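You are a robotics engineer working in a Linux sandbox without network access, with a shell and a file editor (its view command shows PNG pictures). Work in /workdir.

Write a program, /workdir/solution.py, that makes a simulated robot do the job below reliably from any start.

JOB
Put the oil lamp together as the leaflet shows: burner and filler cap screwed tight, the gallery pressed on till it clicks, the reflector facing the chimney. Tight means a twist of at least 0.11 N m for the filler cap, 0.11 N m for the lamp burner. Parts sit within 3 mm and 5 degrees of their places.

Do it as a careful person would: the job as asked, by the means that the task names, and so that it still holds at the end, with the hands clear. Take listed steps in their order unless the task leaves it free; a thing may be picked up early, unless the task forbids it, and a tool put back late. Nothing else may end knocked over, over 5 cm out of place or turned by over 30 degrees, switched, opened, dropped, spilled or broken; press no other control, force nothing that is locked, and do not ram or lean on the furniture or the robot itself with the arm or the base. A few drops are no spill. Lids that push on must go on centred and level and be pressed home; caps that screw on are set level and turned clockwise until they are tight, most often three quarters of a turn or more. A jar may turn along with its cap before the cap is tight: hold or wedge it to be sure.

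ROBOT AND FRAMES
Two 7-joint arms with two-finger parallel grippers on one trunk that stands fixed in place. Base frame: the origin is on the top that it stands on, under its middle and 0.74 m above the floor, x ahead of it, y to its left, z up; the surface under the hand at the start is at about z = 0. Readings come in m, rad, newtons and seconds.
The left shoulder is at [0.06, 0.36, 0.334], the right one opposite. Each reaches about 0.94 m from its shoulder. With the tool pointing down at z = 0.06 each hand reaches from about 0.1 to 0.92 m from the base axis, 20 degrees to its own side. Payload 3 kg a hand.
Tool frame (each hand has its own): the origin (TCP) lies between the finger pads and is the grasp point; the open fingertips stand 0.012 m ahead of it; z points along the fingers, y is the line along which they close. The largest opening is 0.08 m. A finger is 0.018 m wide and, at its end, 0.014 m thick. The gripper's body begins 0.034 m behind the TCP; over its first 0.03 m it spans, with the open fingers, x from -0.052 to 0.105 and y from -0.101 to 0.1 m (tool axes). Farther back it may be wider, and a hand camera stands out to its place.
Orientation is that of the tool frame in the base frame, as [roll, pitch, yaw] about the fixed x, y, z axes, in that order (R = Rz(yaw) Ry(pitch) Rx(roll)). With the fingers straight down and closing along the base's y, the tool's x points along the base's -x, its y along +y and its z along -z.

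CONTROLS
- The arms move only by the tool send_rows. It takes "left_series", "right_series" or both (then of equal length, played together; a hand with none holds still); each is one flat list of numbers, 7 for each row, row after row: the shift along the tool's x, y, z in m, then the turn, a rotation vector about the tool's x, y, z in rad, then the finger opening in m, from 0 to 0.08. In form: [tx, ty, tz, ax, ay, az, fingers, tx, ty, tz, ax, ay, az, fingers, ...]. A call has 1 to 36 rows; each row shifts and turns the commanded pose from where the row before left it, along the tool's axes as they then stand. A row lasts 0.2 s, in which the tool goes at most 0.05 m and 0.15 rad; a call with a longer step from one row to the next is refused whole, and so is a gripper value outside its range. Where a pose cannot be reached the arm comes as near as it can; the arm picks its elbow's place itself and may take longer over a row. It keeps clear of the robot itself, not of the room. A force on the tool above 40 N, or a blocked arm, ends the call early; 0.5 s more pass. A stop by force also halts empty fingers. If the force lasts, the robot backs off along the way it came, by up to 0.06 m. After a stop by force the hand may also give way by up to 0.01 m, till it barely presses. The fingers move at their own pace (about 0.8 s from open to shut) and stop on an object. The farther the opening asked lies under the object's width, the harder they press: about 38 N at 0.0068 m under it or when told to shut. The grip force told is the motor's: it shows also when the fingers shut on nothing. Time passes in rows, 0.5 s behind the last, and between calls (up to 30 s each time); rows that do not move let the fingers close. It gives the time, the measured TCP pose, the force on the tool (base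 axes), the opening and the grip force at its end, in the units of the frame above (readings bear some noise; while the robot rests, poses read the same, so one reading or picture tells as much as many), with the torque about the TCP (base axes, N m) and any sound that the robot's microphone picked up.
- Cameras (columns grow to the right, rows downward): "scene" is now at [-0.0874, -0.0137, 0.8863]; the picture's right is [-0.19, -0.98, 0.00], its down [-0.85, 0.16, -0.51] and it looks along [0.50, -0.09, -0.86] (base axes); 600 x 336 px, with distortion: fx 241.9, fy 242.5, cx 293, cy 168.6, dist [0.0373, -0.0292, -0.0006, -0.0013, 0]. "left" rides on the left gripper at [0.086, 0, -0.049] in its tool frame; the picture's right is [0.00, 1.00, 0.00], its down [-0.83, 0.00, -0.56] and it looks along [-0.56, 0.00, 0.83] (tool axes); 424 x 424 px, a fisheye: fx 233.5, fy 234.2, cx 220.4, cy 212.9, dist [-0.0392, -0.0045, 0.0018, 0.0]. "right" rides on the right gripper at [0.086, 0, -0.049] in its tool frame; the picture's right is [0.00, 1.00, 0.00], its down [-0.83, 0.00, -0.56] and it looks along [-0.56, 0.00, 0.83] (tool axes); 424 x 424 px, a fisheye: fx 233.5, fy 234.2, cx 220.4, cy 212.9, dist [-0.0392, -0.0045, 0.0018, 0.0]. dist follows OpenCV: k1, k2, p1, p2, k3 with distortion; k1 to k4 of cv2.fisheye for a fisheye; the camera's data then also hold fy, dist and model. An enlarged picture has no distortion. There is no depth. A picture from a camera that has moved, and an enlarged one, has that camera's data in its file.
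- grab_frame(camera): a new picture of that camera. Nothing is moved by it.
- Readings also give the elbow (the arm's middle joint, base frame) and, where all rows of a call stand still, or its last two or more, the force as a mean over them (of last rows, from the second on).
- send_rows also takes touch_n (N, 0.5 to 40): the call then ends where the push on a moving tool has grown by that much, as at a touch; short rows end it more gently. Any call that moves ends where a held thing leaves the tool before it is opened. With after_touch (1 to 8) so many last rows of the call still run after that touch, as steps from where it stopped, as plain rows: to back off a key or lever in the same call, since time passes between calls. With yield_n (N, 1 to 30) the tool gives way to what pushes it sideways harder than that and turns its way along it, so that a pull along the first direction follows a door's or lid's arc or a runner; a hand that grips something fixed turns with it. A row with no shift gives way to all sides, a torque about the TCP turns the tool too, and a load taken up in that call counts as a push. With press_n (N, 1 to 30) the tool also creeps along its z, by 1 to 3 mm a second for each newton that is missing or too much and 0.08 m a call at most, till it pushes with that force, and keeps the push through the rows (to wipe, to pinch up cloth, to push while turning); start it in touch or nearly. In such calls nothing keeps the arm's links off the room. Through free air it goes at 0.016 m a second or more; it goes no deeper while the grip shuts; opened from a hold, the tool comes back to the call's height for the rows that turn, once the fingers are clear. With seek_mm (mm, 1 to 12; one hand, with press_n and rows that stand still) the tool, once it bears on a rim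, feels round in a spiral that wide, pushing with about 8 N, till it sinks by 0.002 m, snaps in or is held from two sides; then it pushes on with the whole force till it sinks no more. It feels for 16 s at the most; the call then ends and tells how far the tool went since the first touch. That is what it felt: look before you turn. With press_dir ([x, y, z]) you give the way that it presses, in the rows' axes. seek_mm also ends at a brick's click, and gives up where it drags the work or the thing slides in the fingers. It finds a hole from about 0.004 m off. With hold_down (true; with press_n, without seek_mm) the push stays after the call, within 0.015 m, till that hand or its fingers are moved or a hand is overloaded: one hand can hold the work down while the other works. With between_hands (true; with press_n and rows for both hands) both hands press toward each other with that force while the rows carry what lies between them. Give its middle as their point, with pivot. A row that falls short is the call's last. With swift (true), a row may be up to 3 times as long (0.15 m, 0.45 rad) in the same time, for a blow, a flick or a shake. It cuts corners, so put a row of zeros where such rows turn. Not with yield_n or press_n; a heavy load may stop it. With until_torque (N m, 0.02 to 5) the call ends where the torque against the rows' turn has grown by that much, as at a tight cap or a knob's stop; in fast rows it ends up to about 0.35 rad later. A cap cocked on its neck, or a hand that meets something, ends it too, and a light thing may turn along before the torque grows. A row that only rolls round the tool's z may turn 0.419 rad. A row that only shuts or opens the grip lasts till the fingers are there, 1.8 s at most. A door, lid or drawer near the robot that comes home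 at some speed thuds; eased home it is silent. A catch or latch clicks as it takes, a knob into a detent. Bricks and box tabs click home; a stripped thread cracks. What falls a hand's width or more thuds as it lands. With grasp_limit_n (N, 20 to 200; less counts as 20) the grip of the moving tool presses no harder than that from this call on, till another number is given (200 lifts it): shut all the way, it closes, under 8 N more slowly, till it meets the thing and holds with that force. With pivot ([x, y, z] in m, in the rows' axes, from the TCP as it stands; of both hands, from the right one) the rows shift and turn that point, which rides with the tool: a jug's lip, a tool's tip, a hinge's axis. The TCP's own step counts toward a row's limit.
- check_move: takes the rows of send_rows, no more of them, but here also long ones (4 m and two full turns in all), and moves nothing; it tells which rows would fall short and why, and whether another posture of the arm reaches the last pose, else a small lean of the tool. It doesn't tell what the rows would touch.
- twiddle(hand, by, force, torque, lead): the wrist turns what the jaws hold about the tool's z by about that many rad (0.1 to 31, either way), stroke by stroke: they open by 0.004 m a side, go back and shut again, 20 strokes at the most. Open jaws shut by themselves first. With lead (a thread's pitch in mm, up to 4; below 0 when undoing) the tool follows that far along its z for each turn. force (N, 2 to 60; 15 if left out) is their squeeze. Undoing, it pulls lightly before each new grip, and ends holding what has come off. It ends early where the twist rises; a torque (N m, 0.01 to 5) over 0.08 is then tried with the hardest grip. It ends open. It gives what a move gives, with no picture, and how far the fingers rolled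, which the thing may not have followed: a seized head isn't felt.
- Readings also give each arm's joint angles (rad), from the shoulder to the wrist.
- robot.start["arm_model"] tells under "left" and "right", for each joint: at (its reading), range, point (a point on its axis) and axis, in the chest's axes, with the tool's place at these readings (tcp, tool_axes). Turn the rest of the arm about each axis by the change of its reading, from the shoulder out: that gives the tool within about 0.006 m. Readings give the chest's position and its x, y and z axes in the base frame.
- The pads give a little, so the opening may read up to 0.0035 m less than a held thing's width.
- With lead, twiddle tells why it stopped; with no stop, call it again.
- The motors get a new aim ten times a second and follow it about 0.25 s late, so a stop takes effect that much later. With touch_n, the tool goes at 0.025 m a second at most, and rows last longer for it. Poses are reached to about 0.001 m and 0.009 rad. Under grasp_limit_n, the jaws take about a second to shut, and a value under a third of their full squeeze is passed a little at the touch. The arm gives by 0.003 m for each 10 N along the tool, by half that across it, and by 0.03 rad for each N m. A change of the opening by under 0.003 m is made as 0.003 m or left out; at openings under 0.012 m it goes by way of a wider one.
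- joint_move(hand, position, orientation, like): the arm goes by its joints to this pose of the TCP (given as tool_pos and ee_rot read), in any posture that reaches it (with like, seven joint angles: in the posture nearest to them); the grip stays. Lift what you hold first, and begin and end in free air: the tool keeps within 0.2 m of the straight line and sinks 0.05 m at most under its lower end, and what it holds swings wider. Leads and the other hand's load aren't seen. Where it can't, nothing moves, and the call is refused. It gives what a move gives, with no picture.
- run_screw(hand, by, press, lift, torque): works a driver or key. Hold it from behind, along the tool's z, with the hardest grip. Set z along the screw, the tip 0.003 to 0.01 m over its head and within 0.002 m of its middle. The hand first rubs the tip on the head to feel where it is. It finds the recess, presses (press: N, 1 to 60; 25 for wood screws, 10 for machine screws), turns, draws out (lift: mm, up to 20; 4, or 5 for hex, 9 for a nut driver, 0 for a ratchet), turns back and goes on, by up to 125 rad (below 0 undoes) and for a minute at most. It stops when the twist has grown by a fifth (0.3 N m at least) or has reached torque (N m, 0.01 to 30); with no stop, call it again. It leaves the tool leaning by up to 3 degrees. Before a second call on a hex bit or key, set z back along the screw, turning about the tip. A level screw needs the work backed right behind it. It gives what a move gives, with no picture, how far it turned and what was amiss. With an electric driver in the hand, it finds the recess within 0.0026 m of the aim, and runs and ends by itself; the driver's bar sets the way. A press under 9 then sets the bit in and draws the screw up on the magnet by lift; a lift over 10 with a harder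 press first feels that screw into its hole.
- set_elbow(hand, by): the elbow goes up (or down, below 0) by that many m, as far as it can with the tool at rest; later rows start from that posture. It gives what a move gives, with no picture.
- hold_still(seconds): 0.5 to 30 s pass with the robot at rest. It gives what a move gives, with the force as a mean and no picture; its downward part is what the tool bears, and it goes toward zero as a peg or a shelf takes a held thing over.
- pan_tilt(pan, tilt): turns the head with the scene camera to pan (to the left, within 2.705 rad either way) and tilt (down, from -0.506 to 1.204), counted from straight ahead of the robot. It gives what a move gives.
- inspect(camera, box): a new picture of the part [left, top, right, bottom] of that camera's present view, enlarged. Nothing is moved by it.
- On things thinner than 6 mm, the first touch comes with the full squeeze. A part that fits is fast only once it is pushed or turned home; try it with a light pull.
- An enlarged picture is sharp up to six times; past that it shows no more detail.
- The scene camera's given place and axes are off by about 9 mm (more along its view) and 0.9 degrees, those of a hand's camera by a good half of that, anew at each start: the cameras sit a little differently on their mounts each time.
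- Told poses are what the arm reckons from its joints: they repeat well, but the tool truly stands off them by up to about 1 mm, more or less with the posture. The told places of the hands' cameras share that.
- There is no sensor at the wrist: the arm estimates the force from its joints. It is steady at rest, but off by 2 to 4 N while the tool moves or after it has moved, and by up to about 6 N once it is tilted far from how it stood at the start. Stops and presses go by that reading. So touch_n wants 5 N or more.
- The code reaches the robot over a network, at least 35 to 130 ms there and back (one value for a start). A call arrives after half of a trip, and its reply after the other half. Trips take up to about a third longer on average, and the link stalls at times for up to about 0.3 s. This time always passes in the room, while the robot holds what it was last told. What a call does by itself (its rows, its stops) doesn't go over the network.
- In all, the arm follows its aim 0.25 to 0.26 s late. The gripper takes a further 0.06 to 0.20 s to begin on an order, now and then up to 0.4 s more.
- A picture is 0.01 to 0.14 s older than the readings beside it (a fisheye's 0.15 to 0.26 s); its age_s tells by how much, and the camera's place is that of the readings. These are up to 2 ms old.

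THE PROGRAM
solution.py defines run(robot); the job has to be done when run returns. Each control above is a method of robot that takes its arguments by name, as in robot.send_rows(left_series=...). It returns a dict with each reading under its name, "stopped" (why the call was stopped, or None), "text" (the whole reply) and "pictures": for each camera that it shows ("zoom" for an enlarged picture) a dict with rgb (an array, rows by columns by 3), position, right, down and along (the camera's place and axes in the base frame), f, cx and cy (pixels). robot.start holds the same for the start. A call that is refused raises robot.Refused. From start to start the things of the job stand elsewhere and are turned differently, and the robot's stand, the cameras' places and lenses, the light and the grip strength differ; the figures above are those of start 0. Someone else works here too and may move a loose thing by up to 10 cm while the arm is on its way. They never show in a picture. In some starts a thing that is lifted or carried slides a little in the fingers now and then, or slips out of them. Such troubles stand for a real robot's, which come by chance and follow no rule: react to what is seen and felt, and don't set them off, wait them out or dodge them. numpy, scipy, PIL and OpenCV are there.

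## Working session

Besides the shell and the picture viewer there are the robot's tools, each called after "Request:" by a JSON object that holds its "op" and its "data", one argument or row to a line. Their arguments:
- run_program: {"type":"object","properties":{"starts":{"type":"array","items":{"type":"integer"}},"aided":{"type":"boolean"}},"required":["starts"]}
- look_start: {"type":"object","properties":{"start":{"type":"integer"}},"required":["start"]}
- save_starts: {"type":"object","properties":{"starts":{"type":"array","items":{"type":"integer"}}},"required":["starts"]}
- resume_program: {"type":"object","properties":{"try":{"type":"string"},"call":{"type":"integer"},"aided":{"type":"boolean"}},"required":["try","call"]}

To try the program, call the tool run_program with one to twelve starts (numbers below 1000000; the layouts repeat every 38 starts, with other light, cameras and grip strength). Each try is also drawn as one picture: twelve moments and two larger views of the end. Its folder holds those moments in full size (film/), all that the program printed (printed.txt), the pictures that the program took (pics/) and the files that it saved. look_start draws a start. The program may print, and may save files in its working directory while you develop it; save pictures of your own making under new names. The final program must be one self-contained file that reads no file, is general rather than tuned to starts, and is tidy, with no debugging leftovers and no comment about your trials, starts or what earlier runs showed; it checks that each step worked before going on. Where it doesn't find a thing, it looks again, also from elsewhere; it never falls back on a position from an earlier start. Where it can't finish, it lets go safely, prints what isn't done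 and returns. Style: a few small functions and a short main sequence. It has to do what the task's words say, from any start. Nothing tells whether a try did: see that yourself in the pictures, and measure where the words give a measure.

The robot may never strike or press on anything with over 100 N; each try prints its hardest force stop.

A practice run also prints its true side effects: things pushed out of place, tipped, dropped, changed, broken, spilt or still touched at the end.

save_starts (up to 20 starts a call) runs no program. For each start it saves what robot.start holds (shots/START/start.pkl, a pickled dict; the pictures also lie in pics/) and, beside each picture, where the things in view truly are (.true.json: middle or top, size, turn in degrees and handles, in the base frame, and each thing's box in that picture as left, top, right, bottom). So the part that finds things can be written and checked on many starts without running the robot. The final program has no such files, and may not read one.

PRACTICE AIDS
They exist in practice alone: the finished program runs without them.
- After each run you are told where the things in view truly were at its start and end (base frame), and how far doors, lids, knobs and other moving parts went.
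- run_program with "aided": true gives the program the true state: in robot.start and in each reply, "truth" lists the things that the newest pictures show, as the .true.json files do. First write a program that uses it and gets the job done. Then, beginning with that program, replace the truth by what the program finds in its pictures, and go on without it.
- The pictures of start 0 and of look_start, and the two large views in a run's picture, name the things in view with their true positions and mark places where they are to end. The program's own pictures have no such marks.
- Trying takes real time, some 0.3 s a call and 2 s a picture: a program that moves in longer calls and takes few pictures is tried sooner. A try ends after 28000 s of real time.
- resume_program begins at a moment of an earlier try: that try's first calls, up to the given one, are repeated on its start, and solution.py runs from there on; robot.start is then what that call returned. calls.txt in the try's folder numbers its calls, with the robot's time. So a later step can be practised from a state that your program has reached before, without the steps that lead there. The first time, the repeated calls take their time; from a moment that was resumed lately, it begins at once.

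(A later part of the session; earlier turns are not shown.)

```bash
cd /workdir; cat src/g_cell.py src/h_look.py
```

```text
# ---------------------------------------------------------------- the robot among the things

READY = np.array([0.39, 0, 0, 1.7, 0, 1.4, 0.39])
PARKED = np.array([-1.2, -0.25, 0, 0.95, 0, 2.6, -0.2])


def stations(arm, goal):
    """Postures that a route may pass: its two ends, the same lifted, and a scatter between them and READY."""
    ends, random = [arm.joints, goal], np.random.default_rng(len(arm.failures))
    lifted = [nearest_posture(raised(link_frames(end, arm.side)[TOOL], height), arm.side, end)
              for end in ends for height in (50, 110, 180, 260)]
    scatter = random.dirichlet([0.5] * 3, 150) @ [*ends, READY]
    scatter += random.normal(size=(150, 7)) * random.random((150, 1)) / 2
    inside = ((scatter > LIMITS[:, 0] + 0.1) & (scatter < LIMITS[:, 1] - 0.1)).all(1)
    return np.array([*ends, *[joints for joints in lifted if joints is not None], *scatter[inside]])


def route(arm, goal, obstacles):
    """The stations on the shortest high and clear path. A link is checked only once it lies on the best path."""
    nodes, boxes = stations(arm, goal), arm.boxes()
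    gaps = gap(link_frames(nodes, arm.side), boxes, obstacles)
    nodes = np.vstack([nodes[:2], nodes[2:][gaps[2:] > 8]])
    tips = link_frames(nodes, arm.side)[TOOL, :, :3, 3]
    low, doubt = np.clip((260 - tips[:, 2]) / 150, 0, 1), arm.doubt(nodes) + strain(nodes) / 8
    strides = (abs(nodes[:, None] - nodes) / (1, 1, 1, 1, 2, 2, 4)).max(2)
    costs = 0.5 + strides + (low[:, None] + low) * cdist(tips[:, :2], tips[:, :2]) / 100 + doubt[:, None] + doubt
    checked = np.zeros(costs.shape, bool)
    for _ in range(1000):
        totals, onward = dijkstra(costs * np.where(checked, 1, 1.3), indices=1, return_predecessors=True)
        if totals[0] > 1e6:
            break
        path = [0]
        while path[-1] != 1:
            path.append(onward[path[-1]])
        unchecked = [(a, b) for a, b in zip(path, path[1:]) if not checked[a, b]]
        if not unchecked:
            if _ > 60: print('    route', _, path, round(totals[0], 1), gaps[:2].round())  # DBG
            return nodes[path[1:]]
        a, b = unchecked[0]
        steps = np.linspace(nodes[a], nodes[b], int(strides[a, b] / 0.04) + 3)
        frames = link_frames(steps, arm.side)
        room, dips = gap(frames, boxes, obstacles), frames[TOOL, :, 2, 3].min() < min(*tips[[a, b], 2], 230) - 30
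        needed = (gaps[:2] - 2 + 15 * abs(steps[:, None] - nodes[:2]).max(2)).min(1).clip(max=3)
        costs[[a, b], [b, a]] += 1e6 * (dips or (room < needed).any()) + np.exp((8 - room.clip(0)) / 8).sum()
        checked[[a, b], [b, a]] = True
    raise Trouble("there is no clear route")


class Cell:
    """Both arms, the poses of the things on the table by their shapes, and the parts that are on the lamp.

    `lost` holds the last known poses of things that have to be found again, `examined` the parts that have been
    looked at from several sides where they rest, and `mirages` the sightings that a closer look did not bear out."""

    def __init__(self, robot):
        self.robot = robot
        self.places, self.lost, self.examined, self.fitted = {POST: np.eye(4)}, {}, set(), []
        self.arms = [Arm(robot, "left", 1, self.lost), Arm(robot, "right", -1, self.lost)]
        self.sightings, self.errors, self.mirages = {}, [], []

    def sighted(self, shape, place):
        """Note where the head's camera shows a thing, allowing for that camera's errors found so far."""
        self.sightings[shape] = place
        weights = [1 / (norm(spot - place[:2, 3]) ** 2 + 1) for spot, _ in self.errors]
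        error = np.average([error for _, error in self.errors], 0, weights) if weights else (0, 0)
        self.places[shape] = pose((*error, 0)) @ place

    def measured(self, shape, place):
        """Note where a hand's camera shows a thing."""
        sighting, limit = self.sightings.pop(shape, None), 15 if self.errors else 40
        if sighting is not None and shape in self.places and norm((place - self.places[shape])[:2, 3]) < limit:
            self.errors.append((sighting[:2, 3], (place - sighting)[:2, 3]))
        self.places[shape] = place
        for thing in self.sightings.items():
            self.sighted(*thing)

    def lose(self, shape):
        """Note that a thing is not where it was, and that its holder may have gone with it."""
        self.examined.discard(shape)
        for thing in {shape, *HOLDERS.get(shape, ())[:1]} & set(self.places):
            self.lost[thing] = self.places.pop(thing)
            self.sightings.pop(thing, None)

    def missing(self):
        used = [part.shape for part in self.fitted + [arm.held for arm in self.arms] if part]
        return [shape for shape in THINGS if shape not in self.places and shape not in used]

    def seat(self, part):
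        return self.places[FONT] @ part.seat

    def things(self, without=None):
        on_lamp = [(part.shape, self.seat(part)) for part in self.fitted if FONT in self.places]
        return [thing for thing in [*self.places.items(), *on_lamp] if thing[0] is not without]

    def lamp(self, without=None):
        """The font and the parts on it, as one shape."""
        shape = FONT
        for part in self.fitted:
            shape = shape if part is without else shape.plus(part.shape, part.seat)
        return shape

    def obstacles(self, arm, without=None, other=PARKED):
        """What this arm has to keep clear of while the other arm is in the posture `other`."""
        margin = 5 if self.errors else 25
        lost = [(self.lamp() if shape is FONT else shape, self.lost[shape])
                for shape in self.missing() if shape in self.lost]
        load = [(holder.held.shape, link_frames(other, holder.side)[TOOL] @ holder.grip) for holder in [self.other(arm)]
                if holder.held is not None and holder.held.shape is not without]
        things = [balls(moved(place, shape.surface), margin * (shape in self.sightings))
                  for shape, place in self.things(without) + lost + load]
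        return np.vstack([*things, FIXTURES, arm_balls(other, -arm.side) + (0, 0, 0, 20)])

    def other(self, arm):
        return self.arms[arm is self.arms[0]]

    def arms_for(self, spot):
        """Both arms; first the one that is better placed to look at a spot."""
        return sorted(self.arms, key=lambda arm: (arm.held is not None, -arm.side * spot[1] + 200 * self.parked(arm)))

    def travel(self, arm, goal):
        """Go to a posture by a clear route. One that fails, other than by a slip, is shunned afterwards."""
        held = arm.held
        if abs(arm.joints - goal).max() > 0.02:
            try:
                for joints in route(arm, goal, self.obstacles(arm, other=self.other(arm).joints)):
                    arm.swing(joints)
            except Trouble:
                if arm.held is held:
                    arm.failures.append(goal)
                raise

    @staticmethod
    def parked(arm):
        return abs(arm.joints - PARKED).max() < 0.3

    def park(self, arm):
        if not self.parked(arm):
            self.travel(arm, PARKED)

    def go(self, arm, goal):
        self.park(self.other(arm))
        self.travel(arm, goal)


@dataclass(eq=False)
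class Way:
    """A clear approach: straight to the pose `tool` from the posture `hover`, which lies off it by `lift`."""
    cost: float
    arm: Arm
    tool: np.ndarray
    lift: np.ndarray
    hover: np.ndarray

    def possible(self):
        """Whether the robot itself finds postures for both ends, and nothing like it has failed."""
        return self.arm.doubt(self.hover) < 2 and all(map(self.arm.reaches, (self.tool, pose(self.lift) @ self.tool)))


def approach(arm, tool, lift, fingers, obstacles):
    """The way to a tool pose, or None if it is out of reach or not clear."""
    low = nearest_posture(tool, arm.side)
    hover = None if low is None else nearest_posture(pose(lift) @ tool, arm.side, low)
    if hover is None or abs(hover - low).max() > 0.8 or arm.doubt(hover) > 6:
        return None
    frames = link_frames(np.linspace(low, hover, 5), arm.side)
    tight = gap(frames, fingers, obstacles).min()
    room = gap(frames, ARM_BOXES, obstacles).min() if tight > 0.5 else 0
    if room > 3:
        cost = max(strain(low), strain(hover)) + 3 * np.exp(-room / 8) + np.exp(-tight / 3) + arm.doubt(hover)
        return Way(cost, arm, tool, lift, hover)


def ways_down(arm, tools, height, fingers, obstacles):
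    """The clear ways straight down to these tool poses, the easiest first."""
    return easiest_first(approach(arm, tool, height * UP, fingers, obstacles) for tool in tools)


def easiest_first(ways):
    return sorted(filter(None, ways), key=lambda way: way.cost)


def likeliest(ways):
    """The first way that the robot confirms, or else the easiest one; None if there are none."""
    return next(filter(Way.possible, ways[:12]), ways[0] if ways else None)


# ---------------------------------------------------------------- measuring with a hand's camera

SEEN = 0.42


def best_of(options):
    """Of (merit, ...) tuples, the one with the highest merit."""
    return max(options, key=lambda option: option[0], default=(0, None))


def corners_of(shape, place):
    return moved(place, shape.surface[::5])


def rests(shape):
    """Poses in which a thing may rest on the table, each with what speaks against it."""
    count = 96 if shape is LEAFLET else 24
    headings = spin("z", np.arange(count) * 2 * np.pi / count)
    if shape is REFLECTOR:
        attitudes = spin("x", np.outer((-1, 1), (np.pi / 2, np.pi / 2 + 0.2)).ravel())
        return [(place, 0.08) for attitude in attitudes for place in headings @ grounded(shape, attitude)]
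    if shape not in ROUND:
        return [(place, 0) for place in headings]
    outline = np.vstack([solid.outline for solid in shape.solids])
    hull, found = ConvexHull(np.vstack([outline, outline * (-1, 1)])), [(np.eye(4), 0.3 * (shape in HOLDERS))]
    for (outward, up, offset), ends in zip(hull.equations, hull.points[hull.simplices]):
        tilt = np.arctan2(outward, -up)
        if 1 < tilt < 2.2 and norm(ends[0] - ends[1]) > 8:
            found += [(place, 0.08) for place in headings @ pose((0, 0, -offset)) @ spin("y", tilt)]
    return found + [(grounded(shape, DOWN), 0.08)] * (shape in SMALL)


def grounded(shape, place):
    return raised(place, -moved(place, shape.surface)[:, 2].min())


def centred(shape, place, spot):
    """The pose shifted sideways so that the thing's middle is over the spot."""
    return pose((spot - moved(place, shape.middle)[0]) * (1, 1, 0)) @ place


def fit_resting(view, shape, guess, reach):
    """How well the picture bears out a thing that rests within `reach` of the guess, and its pose."""
    pivot = pose(moved(guess, shape.middle)[0] * (1, 1, 0))
    turn = 0 if abs(guess[2, 2]) > 0.9 and shape in ROUND else min(0.3, reach / shape.radius + 0.05)
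    lean = 0.02 * (upright(guess) and shape is WICK)
    start = search(view, shape, guess, (reach, reach, 0, 0, 0, turn), pivot)
    place = refine([view], shape, start, (3, 3, 0.3, lean, lean, turn / 4), start @ inv(guess) @ pivot)
    return agreement(view, shape, place), place


def in_holder(shape, place):
    return shape in HOLDERS and upright(place)


def fit_in_holder(view, shape, guess, fallen=False):
    """The same for a part that stands in its holder. A wick that has fallen into its hole may lean."""
    play = np.array((0, 1.5, 0, 0.025, 0, 0.04) if shape is REFLECTOR else (3, 3, 0, 0.3 * fallen, 0.3 * fallen, 0))
    corners = corners_of(shape, guess)
    view = view.around(view.project(corners), 30 / view.pixel_size(corners))
    start = search(view, shape, guess, play)
    place = refine([view], shape, guess, play / 2 + (0.3, 0.3, 0.3, 0.005, 0.005, 0), start=start)
    return agreement(view, shape, place), place


def go_to_look(cell, arms, spot, offset, roll):
    """Bring the first of the arms that has an easy way there to `offset` from a spot, and return that arm.

    The offset is in the axes of the tool, which points down; the arm's last joint comes to be near `roll`."""
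    ways = []
    for arm, extra in product(arms, (0, 60, 120)):
        if all(way.cost > 1.5 for way in ways):
            tools = pose(spot + (0, 0, extra)) @ spin("z", np.arange(18) * np.pi / 9) @ DOWN @ pose(offset)
            ways += ways_down(arm, tools, 0, arm.boxes()[len(ARM_BOXES):], cell.obstacles(arm))
    if not ways:
        raise Trouble("there is no clear place to look from")
    way = min(ways, key=lambda way: way.cost + abs(way.hover[6] - roll))
    cell.go(way.arm, way.hover)
    return way.arm


def calibrate_on_font(cell, arm):
    """Find how the hand's camera sits on its mount, by looking at the font from several sides."""
    views, places = [], []
    locate(cell, FONT)
    for *offset, roll in ((20, -60, -270, -2.6), (-30, 60, -180, -1.3), (-30, 60, -270, 0), (20, -60, -180, 1.3)):
        go_to_look(cell, [arm], cell.places[FONT][:3, 3], offset, roll)
        views.append(arm.look(corners_of(FONT, cell.places[FONT]), 35, cell.things(FONT)))
        start = search(views[-1], FONT, cell.places[FONT], (45, 45, 10, 0, 0, 0.15))
        places.append(refine(views[-1:], FONT, start, (3, 3, 3, 0.015, 0.015, 0.03)))
        log(views[-1], 'cal', FONT, places[-1])  # DBG
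    correction, font = calibrate(views, FONT, places)
    print('cal', six(correction), six(font), [round(agreement(v, FONT, font), 2) for v in views])  # DBG
    if min(agreement(view, FONT, font) for view in views) < SEEN:
        cell.lose(FONT)
        raise Trouble("the font is not where it was seen")
    arm.correction = arm.correction @ correction
    cell.measured(FONT, font)


def examine(cell, shape):
    """Look at a part from three sides to tell how it has come to rest."""
    guess, views = cell.places[shape], []
    spot = moved(guess, shape.middle)[0]
    for roll in (-0.8, -2.4, 0.8):
        arm = go_to_look(cell, cell.arms_for(spot), spot, (0, 0, -60 - shape.radius), roll)
        views.append(arm.look(corners_of(shape, guess), 25, cell.things(shape)))
    fits = best_rest(views, shape, spot)
    print('  examine', [round(q, 2) for q, _ in fits], fits[0][1][:3, 2], moved(fits[0][1], shape.middle)[0], true(shape))  # DBG
    for v, (_, p) in zip(views, fits): log(v, 'exam', shape, p)  # DBG
    if np.median([quality for quality, _ in fits]) < SEEN + 0.08 * (shape in SMALL):
        cell.mirages.append((shape, guess))
        cell.lose(shape)
        raise Trouble("it is not where it was seen")
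    may_lean = shape in HOLDERS
    cell.measured(shape, triangulate(views, shape, [place for _, place in fits]) if may_lean else best_of(fits)[1])
    if may_lean: print('  leans', cell.places[shape][:3, 2], moved(cell.places[shape], shape.middle)[0], [round(agreement(v, shape, cell.places[shape]), 2) for v in views])  # DBG
    cell.examined.add(shape)


def best_rest(views, shape, spot):
    """Of all the ways to rest near a spot, the one that explains the views best: its fit to each view."""
    coarse = [view.reduced(min(1, 250 / view.size[0])) for view in views]
    guesses = [centred(shape, rest, spot) for rest, _ in rests(shape)]
    likely = [place for view in coarse[:2] for _, place in
              sorted((fit_resting(view, shape, guess, 12) for guess in guesses), key=lambda fit: -fit[0])[:5]]
    options = [[fit_resting(view, shape, guess, 8) for view in views] for guess in likely + guesses[::len(guesses) - 1]]
    return max(options, key=lambda fits: sum(evidence(view, shape, place) for view, (_, place) in zip(views, fits)))


def measure_loose(cell, arm, shape):
    """Measure a part that is to be picked up. True if it rests about where it was thought to."""
    guess, examined = cell.places[shape], shape in cell.examined
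    view = arm.look(corners_of(shape, guess), 30, cell.things(shape))
    if shape is REFLECTOR and upright(guess):
        _, cell.places[BLOCK] = fit_resting(view, BLOCK, guess @ inv(HOLDERS[shape][1]), 20)
        quality, place = fit_in_holder(view, shape, cell.places[BLOCK] @ HOLDERS[shape][1])
        print('  block', round(_, 2), true(BLOCK))  # DBG
    elif in_holder(shape, guess) and shape in cell.lost:
        quality, place = fit_in_holder(view, shape, guess, fallen=True)
    else:
        quality, place = fit_resting(view, shape, guess, 28)
    print('  loose', six(place), six(inv(guess) @ place)[:2], round(quality, 2), true(shape))  # DBG
    log(view, 'loose', shape, place)  # DBG
    if examined and 0.25 < quality < SEEN:
        return True
    if quality < SEEN + 0.13 * (shape in SMALL and not examined):
        if shape in cell.sightings:
            cell.mirages.append((shape, cell.sightings[shape]))
        cell.lose(shape)
        raise Trouble("it is not as it was seen")
    cell.measured(shape, place)
    return norm(corners_of(shape, place) - corners_of(shape, guess), axis=1).max() < 15


def measure_mouth(cell, arm, part):
    """Measure the lamp, first as a whole and then close to the part's seat, and return the close view."""
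    lamp, guess, pivot = cell.lamp(part), cell.places[FONT], raised(cell.seat(part), part.entry)
    aim = part.shape.surface if part in cell.fitted else np.array([(0, 0, 10), (0, 0, part.entry)])
    hidden = [thing for thing in cell.things(FONT) if thing[0] in cell.places or thing[0] is part.shape]
    wide = arm.look(moved(cell.seat(part), aim), 130, hidden)
    places = [refine([wide], lamp, guess, (shift / 2, shift / 2, 0.3, 0, 0, turn), pivot,
                     search(wide, lamp, guess, (shift, shift, 0, 0, 0, 2 * turn), pivot))
              for shift, turn in ((5, 0.015), (30, 0.05))]
    quality, font = best_of((agreement(wide, lamp, place) - 0.05 * far, place) for far, place in enumerate(places))
    print('  wide', *[(six(inv(pivot) @ p @ inv(guess) @ pivot)[[0, 1, 5]].round(1).tolist(), round(agreement(wide, lamp, p), 2)) for p in places], len(wide.edges(lamp, font)[0]))  # DBG
    log(wide, 'wide', lamp, font)  # DBG
    if quality < SEEN:
        cell.lose(FONT)
        raise Trouble("the lamp is not where it was seen")
    cell.places[FONT] = font
    if not close(font, guess, 12, 0.15):
        raise Trouble("the lamp has moved")
    near = arm.look(moved(cell.seat(part), aim), 25 if part in cell.fitted else 40, hidden)
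    cell.places[FONT] = refine([wide, near], lamp, font, (1.5, 1.5, 0.3, 0, 0, 0.01), pivot)
    print('  near', six(inv(pivot) @ cell.places[FONT] @ inv(font) @ pivot)[[0, 1, 2, 5]], six(inv(pivot) @ refine([near], lamp, cell.places[FONT], (1.5, 1.5, 0.3, 0, 0, 0.01), pivot) @ inv(cell.places[FONT]) @ pivot)[[0, 1, 2, 5]], round(agreement(near, lamp, cell.places[FONT]), 2), len(near.edges(lamp, font)[0]))  # DBG
    log(near, 'close', lamp, cell.places[FONT])  # DBG
    near.screens += cell.things()
    return near


def measure_held(cell, arm, *more_views):
    """Measure how the part sits in the fingers. True if it has not slid or tipped much."""
    shape = arm.held.shape
    view = arm.look(corners_of(shape, arm.tool @ arm.grip), 10, cell.things())
    guess = arm.tool @ arm.grip
    places = [refine([view, *more_views], shape, guess, (x / 2, 0.3, z / 2, 0.004, tilt / 2, 0.004), arm.tool,
                     search(view, shape, guess, (x, 0, z * (z > 1), 0, tilt * (tilt > 0.01), 0), arm.tool))
              for x, z, tilt in ((1.5, 0.8, 0.008), (3, 12, 0.008), (3, 12, 0.25))]
    merits = [agreement(view, shape, place) - 0.06 * freedom for freedom, place in enumerate(places)]
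    place = places[np.argmax(merits)]
    print('  held', np.argmax(merits), *[(six(inv(arm.tool) @ p @ inv(guess) @ arm.tool)[[0, 1, 2, 4]].round(1).tolist(), round(agreement(view, shape, p), 2)) for p in places])  # DBG
    log(view, 'held', shape, place)  # DBG
    arm.grip = inv(arm.tool) @ place
    return close(place, guess, 6, 0.08)


def measure_foot(cell, arm, view):
    """Measure the bracket's slot and the held reflector's foot by themselves, since they fit closely."""
    font, slot, guess = cell.places[FONT], raised(cell.places[FONT] @ SLOT, 52), arm.tool @ arm.grip
    near = view.around(view.project(moved(slot, np.array([(-14, 0, 0), (14, 0, 0)]))), 40)
    start = search(near, FONT, font, (3, 3, 0, 0, 0, 0), slot)
    cell.places[FONT] = refine([near], FONT, font, (2, 2, 0.2, 0, 0, 0), slot, start)
    log(near, 'slot', FONT, cell.places[FONT])  # DBG
    near = view.around(view.project(moved(guess, np.array([(-8, 0, 0), (8, 0, 0)]))), 60)
    start = search(near, REFLECTOR, guess, (0, 1.5, 0, 0, 0.05, 0), arm.tool)
    arm.grip = inv(arm.tool) @ refine([near], REFLECTOR, guess, (0, 1, 0, 0, 0.02, 0), arm.tool, start)
    log(near, 'foot', REFLECTOR, arm.tool @ arm.grip)  # DBG
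    print('  foot', (inv(slot) @ raised(cell.places[FONT] @ SLOT, 52))[:3, 3], (inv(guess) @ arm.tool @ arm.grip)[:3, 3], round(agreement(near, REFLECTOR, arm.tool @ arm.grip), 2))  # DBG


def measure_fitted(cell, arm, part):
    """How high a part on the lamp stands above its seat; infinity if it does not show there."""
    view = measure_mouth(cell, arm, part)
    seat, play = cell.seat(part), 0.06 * (part.shape is REFLECTOR)
    start = search(view, part.shape, raised(seat, 5), (1.5, 1.5, 10, play, play, 0))
    lean = max(0.2 / part.shape.radius, play)
    place = refine([view], part.shape, seat, (0.3, 0.3, 5, lean, lean, play / 2), start=start)
    print('  fitted', six(inv(seat) @ place), round(agreement(view, part.shape, place), 2), true(part.shape))  # DBG
    log(view, 'fitted', part.shape, place)  # DBG
    return (place - seat)[2, 3] if agreement(view, part.shape, place) > SEEN else np.inf


def height_on_lamp(cell, arm, part, limit):
    """The part's height above its seat. If it seems to be over the limit, look from other sides as well."""
    corners, heights = corners_of(part.shape, cell.seat(part)), []
    top = np.r_[corners.mean(0)[:2], corners[:, 2].max()]
    for roll in (None, -2.2, 0.8):
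        if roll is not None:
            arm.rise_to(top[2] + 40)
            go_to_look(cell, [arm], top, (0, 0, -50), roll)
        if roll is not None or norm(corners - arm.tool[:3, 3], axis=1).min() < 60:
            heights.append(measure_fitted(cell, arm, part))
            if heights[-1] < limit:
                return heights[-1]
    cell.fitted.remove(part)
    if np.isinf(min(heights)):
        cell.lost[part.shape] = cell.seat(part)
        raise Trouble("it is not on the lamp")
    cell.places[part.shape] = raised(cell.seat(part), min(heights))
    raise Trouble(f"it stands {min(heights):.0f} mm too high")
```

```bash
cd /workdir; cat src/j_job.py
```

```text
# ---------------------------------------------------------------- the job

LEAD = 2.0


def ways_to_seat(cell, arm, part, grip):
    return ways_down(arm, cell.seat(part) @ part.turns() @ grip, part.entry + 35,
                     finger_boxes(part.width, part.width + 8), cell.obstacles(arm, part.shape))


def ways_to_grip(arm, tools, height, fingers, obstacles, load):
    """The clear ways to tool poses: from above or, for a leaning tool with room for its load, along the fingers."""
    along = [approach(arm, tool, -65 * tool[:3, 2], fingers + load, obstacles)
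             for tool in tools if load and tool[2, 2] > -0.85]
    return ways_down(arm, tools, height, fingers, obstacles) + easiest_first(along)


def load_boxes(part, grip):
    return [(inv(grip), low.clip((-99, -99, 5)), high, 0) for low, high in part.shape.bounds]


def ways_to_part(cell, arm, part, grip):
    """The clear ways to a grip on a part where it rests."""
    place = cell.places[part.shape]
    tools = [tool for tool in place @ part.turns() @ grip if abs(tool[2, 1]) < 0.15 and tool[2, 2] < -0.2]
    return ways_to_grip(arm, tools, max(60, part.entry), finger_boxes(part.width, min(80, part.width + part.room)),
                        cell.obstacles(arm, part.shape), [] if in_holder(part.shape, place) else load_boxes(part, grip))


def grip_options(cell, part):
    """Ways to take a part, each with the ways to its seat in that grip; the easiest first."""
    options = []
    for penalty, grip in part.grips():
        while options and options[0][0] < penalty + 1:
            yield options.pop(0)[1:]
        for arm in cell.arms:
            takes = ways_to_part(cell, arm, part, grip)
            puts = takes and ways_to_seat(cell, arm, part, grip)
            if puts:
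                options += [(take.cost + puts[0].cost + penalty + take.lift[:2].any(), take, puts) for take in takes]
        options.sort(key=lambda option: option[0])
    yield from (option[1:] for option in options)


def choose_grip(cell, part):
    """The first way to take a part for its seat that the robot confirms, or else the easiest one, or else None."""
    unconfirmed = []
    for take, puts in islice(grip_options(cell, part), 30):
        cell.park(cell.other(take.arm))
        if take.possible() and any(map(Way.possible, puts[:4])):
            return take
        print('  impossible', take.arm.name, round(take.cost, 2), take.tool[:3, 2], take.lift, take.hover)  # DBG
        unconfirmed.append(take)
    return unconfirmed[0] if unconfirmed else None


def spare_grips(part, place):
    """Tool poses that will do just to move a part, each with what speaks against it and the part as it then feels.

    Best are grips that are square to its axis and lean toward its top."""
    points = moved(place, part.shape.surface)
    point = moved(place, np.array([0, 0, 65]) if part.shape is REFLECTOR else part.shape.middle)[0]
    for turn, lean, back in product(np.arange(24) * np.pi / 12, (0, -0.4, 0.4, 0.6, 0.76), (0, 14)):
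        tool = pose(point) @ spin("z", np.arctan2(*place[1::-1, 2]) + turn) @ spin("y", lean) @ DOWN
        tool = tool @ pose((0, 0, min(-back, (point[2] - 1.5 - 9 * abs(np.sin(lean))) / np.cos(lean) - 12)))
        x, y, z = moved(inv(tool), points).T
        y, skew = y[(abs(x) < 10) & (z < 11)], abs(tool[:3, 1] @ place[:3, 2])
        if len(y) and 8 < np.ptp(y) < 70 and (skew < 0.1 or part.shape in ROUND):
            penalty = 8 * skew * np.sqrt(1.001 - skew ** 2) + 25 * max(0, tool[:3, 2] @ place[:3, 2] - 0.73) + back / 5
            yield (penalty, tool @ pose((0, (y.min() + y.max()) / 2, 0)),
                   replace(part, width=np.ptp(y), room=12, slack=np.ptp(y) / 2, squeeze=30))


def choose_spare_grip(cell, part):
    """A way to take a part just to move it, and the part as it then feels."""
    place, felt = cell.places[part.shape], {}
    obstacles, grips = [cell.obstacles(arm) for arm in cell.arms], list(spare_grips(part, place))
    for (arm, around), (penalty, tool, variant) in product(zip(cell.arms, obstacles), grips):
        fingers = finger_boxes(*[min(80, variant.width + variant.room)] * 2)
        for way in ways_to_grip(arm, [tool], 60, fingers, around, fingers):
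            way.cost += penalty + way.lift[:2].any()
            felt[way] = variant
    way = likeliest(easiest_first(felt))
    if way is None:
        cell.lose(part.shape)
        raise Trouble("there is no clear way to grip it")
    return way, felt[way]


def close_on(arm, part, place, grip, lift):
    """From `lift` away, go to a grip on the part and close the fingers. True if they have it."""
    arm.opening = min(80, part.width + part.room)
    arm.glide(pose(lift * 0.45) @ place @ grip, step=9)
    if arm.glide(place @ grip, step=4, touch_n=10):
        arm.set_fingers(0, grasp_limit_n=part.squeeze)
    print('  grip', round(arm.width, 1))  # DBG
    if arm.opening == 0 and abs(arm.width + 1 - part.width) < part.slack:
        arm.held, arm.grip, arm.origin = part, inv(arm.tool) @ place, place
    else:
        arm.set_fingers(part.width + part.room)
    return arm.held is not None


def grasp(cell, part, way, grip):
    """From the way's upper end, take the part and lift it."""
    arm = way.arm
    if close_on(arm, part, cell.places[part.shape], grip, way.lift):
        del cell.places[part.shape]
    cell.examined.discard(part.shape)
    arm.glide(pose(way.lift) @ arm.tool)
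    if arm.held is None:
        arm.failures.append(way.hover)
        cell.lose(part.shape)
        raise Trouble("the fingers missed it")


def choose_hand_over(cell, giver, part):
    """The way to hold the part up, the other hand's way to it, and the proper grip in which that hand takes it."""
    taker, fingers = cell.other(giver), finger_boxes(part.width, part.width + part.room)
    options, tools = [], pose((380, 0, 380)) @ spin("z", np.arange(24) * np.pi / 12) @ DOWN
    for hold in ways_down(giver, tools, 0, giver.boxes()[len(ARM_BOXES):], cell.obstacles(giver)):
        obstacles = cell.obstacles(taker, part.shape, hold.hover)
        for penalty, grip in part.grips():
            tool = hold.tool @ giver.grip @ grip
            take = approach(taker, tool, -80 * tool[:3, 2], fingers, obstacles)
            options += [(-hold.cost - take.cost - penalty, hold, take, grip)] if take else []
    if not options:
        raise Trouble("there is no way to hand it over")
    return best_of(options)[1:]


def hand_over(cell, giver, part):
    """Pass the part to the other hand, and return that arm."""
    hold, take, grip = choose_hand_over(cell, giver, part)
    taker = take.arm
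    print('  hand', round(hold.cost, 2), round(take.cost, 2), hold.hover, take.hover)  # DBG
    cell.go(giver, hold.hover)
    measure_held(cell, giver)
    cell.travel(taker, take.hover)
    guess = giver.tool @ giver.grip
    view = taker.look(corners_of(part.shape, guess), 15)
    place = refine([view], part.shape, guess, (2, 2, 2, 0.02, 0.02, 0.02), guess @ grip,
                   search(view, part.shape, guess, (0, 6, 0, 0, 0, 0), guess @ grip))
    print('  offered', six(inv(guess @ grip) @ place @ grip), round(agreement(view, part.shape, place), 2))  # DBG
    log(view, 'offer', part.shape, place)  # DBG
    taken = close_on(taker, part, place, grip, take.lift)
    if taken:
        giver.let_go()
    empty = giver if taken else taker
    empty.glide(empty.tool @ pose((0, 0, -80)))
    if not taken:
        raise Trouble("the other hand missed it")
    return taker


def pick(cell, part):
    """Take the part from where it rests, by way of a free spot if need be, and return the arm that holds it."""
    for _ in range(6):
        locate(cell, part.shape)
        way = choose_grip(cell, part)
        way, felt = (way, part) if way else choose_spare_grip(cell, part)
        grip = inv(cell.places[part.shape]) @ way.tool
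        print(part.name, way.arm.name, 'cost', round(way.cost, 2), 'tilt', round(np.arccos(min(1, -way.tool[2, 2])), 2), round(np.arccos(min(1, -grip[2, 2])), 2), felt.room, round(felt.width), way.lift.round(), way.hover.round(2), STATE.get('clock'))  # DBG
        cell.go(way.arm, way.hover)
        if measure_loose(cell, way.arm, part.shape):
            grasp(cell, felt, way, grip)
            if felt is part:
                return way.arm
            if part.shape is REFLECTOR and not upright(way.arm.origin):
                return hand_over(cell, way.arm, part)
            put_back(cell, way.arm, part)
    raise Trouble("it offers no grip that fits")


def height_over(arm, place):
    return (arm.tool @ arm.grip - place)[2, 3]


def aim(arm, place):
    """Bring the held part to a pose. The arm stops a little differently each time, so it may take a few tries."""
    for _ in range(5):
        arm.glide(place @ inv(arm.grip))
        arm.look(place[:3, 3], 40)
        print('  aim', (arm.tool @ arm.grip - place)[:3, 3])  # DBG
        if norm((arm.tool @ arm.grip - place)[:2, 3]) < 0.7:
            return


def lower(arm, place, entry, rest):
    """Let the held part down from `entry` to `rest` above a place, feeling for the way in if it catches on a rim.

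    The reflector is given one go, since feeling around swivels it in the fingers."""
    aim(arm, raised(place, entry + 4))
    for _ in range(1 if arm.held.shape is REFLECTOR else 3):
        arm.glide(raised(arm.tool, rest / 2 - 1 - height_over(arm, place)), step=3, touch_n=8)
        print('  in', STATE['n'], (arm.tool @ arm.grip - place)[:3, 3], arm.force, bool(arm.stopped))  # DBG
        if height_over(arm, place) > rest + 3.5:
            arm.press_down(10, 5, seek_mm=4)
            print('  seek', STATE['n'], (arm.tool @ arm.grip - place)[:3, 3], arm.force, str(arm.stopped)[30:50])  # DBG
        if height_over(arm, place) < rest + 3.5:
            return True
    return False


def attitudes(arm):
    """Tool poses in which the held part would settle on the table, each with what speaks against it.

    Best is upright, next on its side, and last as it lay before."""
    shape, found = arm.held.shape, []
    for target, play, penalty in ((0, 0.03, 0), (1.57, 0.6, 1), (np.arccos(arm.origin[2, 2].clip(-1, 1)), 0.15, 6)):
        options = []
        for tool in spin("y", np.arange(-0.9, 0.91, 0.04)) @ DOWN:
            place = grounded(shape, tool @ arm.grip)
            tool, error = place @ inv(arm.grip), abs(np.arccos(place[2, 2].clip(-1, 1)) - target)
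            fingers, hand = (gap(np.tile(tool, (4, 1, 1, 1)), boxes, np.zeros((0, 4)))[0]
                             for boxes in (finger_boxes(0, 80), ARM_BOXES[-2:]))
            drop = max(0, 1.5 - fingers, 4 - hand)
            options += [(-error - drop / 30, raised(tool, drop))] if error < play and drop < 1 + 15 * play else []
        found += [(penalty, pose(-tool[:3, 3] * (1, 1, 0)) @ tool) for _, tool in [best_of(options)] if options]
    return found


def ways_to_rest(cell, arm):
    """The ways to set the held part down: in its holder if it is held for that, or else on a free spot."""
    part, obstacles = arm.held, cell.obstacles(arm)
    fingers, (holder, slot) = finger_boxes(part.width, part.width + 8), HOLDERS.get(part.shape, (None, None))
    if in_holder(part.shape, arm.origin) or (part.shape is REFLECTOR and part in PARTS and holder in cell.places):
        place = arm.origin if upright(arm.origin) else cell.places[holder] @ slot
        turns = spin("z", (0, np.pi)) if part.shape is REFLECTOR else part.turns()
        return ways_down(arm, place @ turns @ inv(arm.grip), 60, fingers, obstacles)
    spots = np.array([(x, y, 0) for x in (280, 370, 460, 550) for y in range(-360, 361, 90)])
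    room = (cdist(spots, obstacles[:, :3]) - obstacles[:, 3]).min(1) - part.shape.radius
    ways = []
    for (penalty, tool), index in product(attitudes(arm), np.argsort(-room)[:min(8, sum(room > 10))]):
        tools = pose(spots[index]) @ spin("z", np.arange(18) * np.pi / 9) @ tool
        ways += [replace(way, cost=way.cost + penalty + 60 / room[index])
                 for way in ways_down(arm, tools, 60, fingers, obstacles)]
    return easiest_first(ways)


def offers_grip(cell, part, place):
    """Whether the part could be taken for its seat once it has settled from that pose."""
    rest = max((rest for rest, _ in rests(part.shape)), key=lambda rest: rest[:3, 2] @ place[:3, 2])
    imagined = copy(cell)
    imagined.places = {**cell.places, part.shape: centred(part.shape, rest, moved(place, part.shape.middle)[0])}
    return any(take.cost + puts[0].cost < 5 for take, puts in islice(grip_options(imagined, part), 1))


def put_back(cell, arm, part=None):
    """Set down what the arm holds; if the part is given, where it can be taken again for its seat."""
    shape, ways = arm.held.shape, ways_to_rest(cell, arm)
    handy = (way for way in ways[:80:4] if part and shape in ROUND and offers_grip(cell, part, way.tool @ arm.grip))
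    way = next(filter(Way.possible, handy), None) or likeliest(ways)
    if way is None:
        raise Trouble("there is no clear way to set it down")
    place = way.tool @ arm.grip
    print('  put', place[:3, 3], place[:3, 2], round(way.cost, 2))  # DBG
    cell.go(arm, way.hover)
    lower(arm, place, 35, 0)
    if height_over(arm, place) < 15:
        arm.let_go()
        cell.lost[shape] = place
    arm.glide(raised(arm.tool, 60))


def seated(cell, arm, part):
    """Whether the held part is seen to be down in its seat."""
    measure_held(cell, arm, measure_mouth(cell, arm, part))
    *aside, height = (arm.tool @ arm.grip - cell.seat(part))[:3, 3]
    print('  down', np.array([*aside, height]))  # DBG
    return norm(aside) < 7.5 and -6 < height < 2.5 + part.rest


def seat_part(cell, arm, part, seat):
    """From above the lamp, aim the held part at its seat (in the font's frame), lower it and let go if it is in."""
    arm.glide(raised(cell.places[FONT] @ seat, part.entry + 4) @ inv(arm.grip) @ pose((0, 0, 4 - part.lookout)))
    view = measure_mouth(cell, arm, part)
    measure_held(cell, arm, view)
    if part.shape is REFLECTOR:
        measure_foot(cell, arm, view)
    checkpoint(cell, seat)  # DBG
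    arm.heard = ""
    if lower(arm, cell.places[FONT] @ seat, part.entry, part.rest):
        for force in (14, 22, 30):
            if part.fastening == "click" and "snap" not in arm.heard:
                arm.press_down(force, 7)
                print('  press', force, height_over(arm, cell.seat(part)), arm.force, arm.heard)  # DBG
        if seated(cell, arm, part) or "snap" in arm.heard:
            arm.let_go()


def insert(cell, arm, part):
    """Carry the held part to the lamp and leave it in its seat. If it will not go in, set it down for a new grip."""
    for _ in range(4):
        way = likeliest(ways_to_seat(cell, arm, part, inv(arm.grip)))
        if way is None:
            break
        seat = inv(cell.places[FONT]) @ way.tool @ arm.grip
        cell.go(arm, way.hover)
        if measure_held(cell, arm):
            try:
                seat_part(cell, arm, part, seat)
            finally:
                if arm.held is None:
                    cell.fitted.append(part)
                arm.rise_to(way.tool[2, 3] + (45 if arm.held is None else way.lift[2]))
            if arm.held is None:
                return
    put_back(cell, arm, part)
    raise Trouble("it does not go in as it was held")


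def choose_arc(cell, part):
    """The way down to the part and the angle of a long, clear stroke that turns it clockwise from there."""
    options, fingers = [], finger_boxes(part.width, part.width + 10)
    for arm, turn in product(cell.arms, part.turns()[::12]):
        joints = nearest_posture(cell.seat(part) @ turn @ part.grips()[0][1], arm.side)
        if joints is not None:
            rolled = np.tile(joints, (29, 1))
            rolled[:, 6] = np.linspace(-2.8, 1.4, 29)[::-arm.side]
            obstacles, detour = cell.obstacles(arm, part.shape), norm((arm.tool - cell.seat(part))[:3, 3]) / 1000
            ways = [approach(arm, tool, 45 * UP, fingers, obstacles) for tool in link_frames(rolled, arm.side)[TOOL]]
            strokes = [ways[first:last] for last in range(30) for first in range(last - 4) if all(ways[first:last])]
            for stroke in strokes:
                cost = max(way.cost for way in stroke) + 30 / len(stroke) + detour
                options.append((-cost, stroke[0], 0.15 * (len(stroke) - 1)))
    if not options:
        raise Trouble("there is no room to turn it")
    return best_of(options)[1:]


def tighten(cell, part):
    """Run the part down its thread in long strokes, then pull it tight."""
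    way, arc = choose_arc(cell, part)
    arm, grip = way.arm, inv(cell.seat(part)) @ way.tool
    print('  arc', arm.name, round(arc, 2), way.hover, STATE.get('clock'))  # DBG
    cell.go(arm, way.hover)
    arm.opening, resisted, tight = part.width + 10, False, False
    try:
        for _ in range(25):
            height = height_on_lamp(cell, arm, part, part.rest + 5)
            if tight and height < 2:
                return
            if tight:
                raise Trouble("it jams before it is home")
            start = raised(cell.seat(part) @ grip, height)
            if not close(arm.tool, start, 50, 0.3):
                cell.go(arm, way.hover)
            arm.glide(start, step=8)
            before = arm.joints[6]  # DBG
            if height > 0.8 and not resisted:
                arm.set_fingers(0, grasp_limit_n=20)
                arm.roll(min(arc, 2 * np.pi * (height - 0.3) / LEAD), press_n=4, until_torque=0.2)
                resisted = arm.stopped
                print('  turn', round(arm.joints[6] - before, 2), arm.force, arm.torque, bool(resisted))  # DBG
                arm.set_fingers(part.width + 10)
            else:
                arm.read(cell.robot.twiddle(hand=arm.name, by=min(arc, 1.2), force=15, torque=0.25, lead=LEAD))
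                print('  twiddle', STATE['n'], STATE['clock'], str(arm.stopped)[:60])  # DBG
                resisted, tight = False, "twist" in str(arm.stopped)
            turned = rotation_vector(inv(start) @ arm.tool)[2]
            arm.roll(-((turned + 1) % (2 * np.pi) - 1))
        raise Trouble("it does not get tight")
    finally:
        arm.rise_to(way.tool[2, 3] + 45)


def press_home(cell, part):
    """Press on the part with both fingertips, which cannot slide off it, a little harder until it clicks."""
    opening, tools = part.width - 12, raised(cell.seat(part), 42) @ part.turns() @ DOWN
    way = likeliest([way for arm in sorted(cell.arms, key=cell.parked)
                     for way in ways_down(arm, tools, 15, finger_boxes(opening, 80), cell.obstacles(arm))[:6]])
    if way is None:
        raise Trouble("there is no room to press it")
    arm = way.arm
    cell.go(arm, way.hover)
    arm.opening = opening
    try:
        arm.glide(way.tool, step=5)
        arm.glide(raised(arm.tool, -20), step=2, touch_n=6)
        print('  rim', arm.name, (arm.tool - cell.seat(part))[:3, 3], arm.force, arm.width, way.cost)  # DBG
        arm.glide(raised(arm.tool, -17), step=0.5, touch_n=33)
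        print('  push', (arm.tool - cell.seat(part))[:3, 3], arm.force, arm.torque, arm.heard, arm.stopped)  # DBG
    finally:
        arm.rise_to(way.tool[2, 3] + 15)
    if "snap" not in arm.heard:
        raise Trouble("it does not click")


def assemble(cell, part):
    """Take up the work on a part wherever it stands, and finish it."""
    locate(cell, FONT)
    for arm in [arm for arm in cell.arms if arm.held not in (None, part)]:
        put_back(cell, arm)
    if part not in cell.fitted:
        insert(cell, next((arm for arm in cell.arms if arm.held), None) or pick(cell, part), part)
        checkpoint(cell)  # DBG
    if part.fastening == "click" and not any("snap" in arm.heard for arm in cell.arms):
        press_home(cell, part)
    if part.fastening == "screw":
        tighten(cell, part)
    else:
        height_on_lamp(cell, min(cell.arms, key=cell.parked), part, 4.5 + part.rest)
    for arm in cell.arms:
        arm.failures.clear()
    checkpoint(cell)  # DBG


def stand_down(cell, arm):
    """Set down what the arm still holds, and move it out of the way."""
    if arm.held is not None:
        put_back(cell, arm)
    cell.park(arm)


def persist(name, step, cell, *subjects, tries=10):
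    """Repeat a step until it works. False if it never does."""
    for _ in range(tries):
        try:
            step(cell, *subjects)
            return True
        except (Trouble, cell.robot.Refused, LookupError, ValueError, cv2.error) as trouble:
            print(f"{name}: {trouble}")
            if not isinstance(trouble, Trouble): __import__('traceback').print_exc(file=__import__('sys').stdout)  # DBG
    return False


def run(robot):
    cell, to_do = Cell(robot), list(PARTS)
    for arm in cell.arms:
        arm.rise_to(400, step=40)
    if all(persist(f"{arm.name} camera", calibrate_on_font, cell, arm) for arm in cell.arms):
        persist("a part", locate, cell, *[part.shape for part in PARTS], tries=1)
        checkpoint(cell)  # DBG
        while to_do and persist(to_do[0].name, assemble, cell, to_do[0]):
            to_do.pop(0)
    for arm in sorted(cell.arms, key=lambda arm: arm.held is None):
        persist(f"{arm.name} arm", stand_down, cell, arm, tries=3)
    print("Not done: " + ", ".join(part.name for part in to_do) if to_do else "The lamp is put together.")
```

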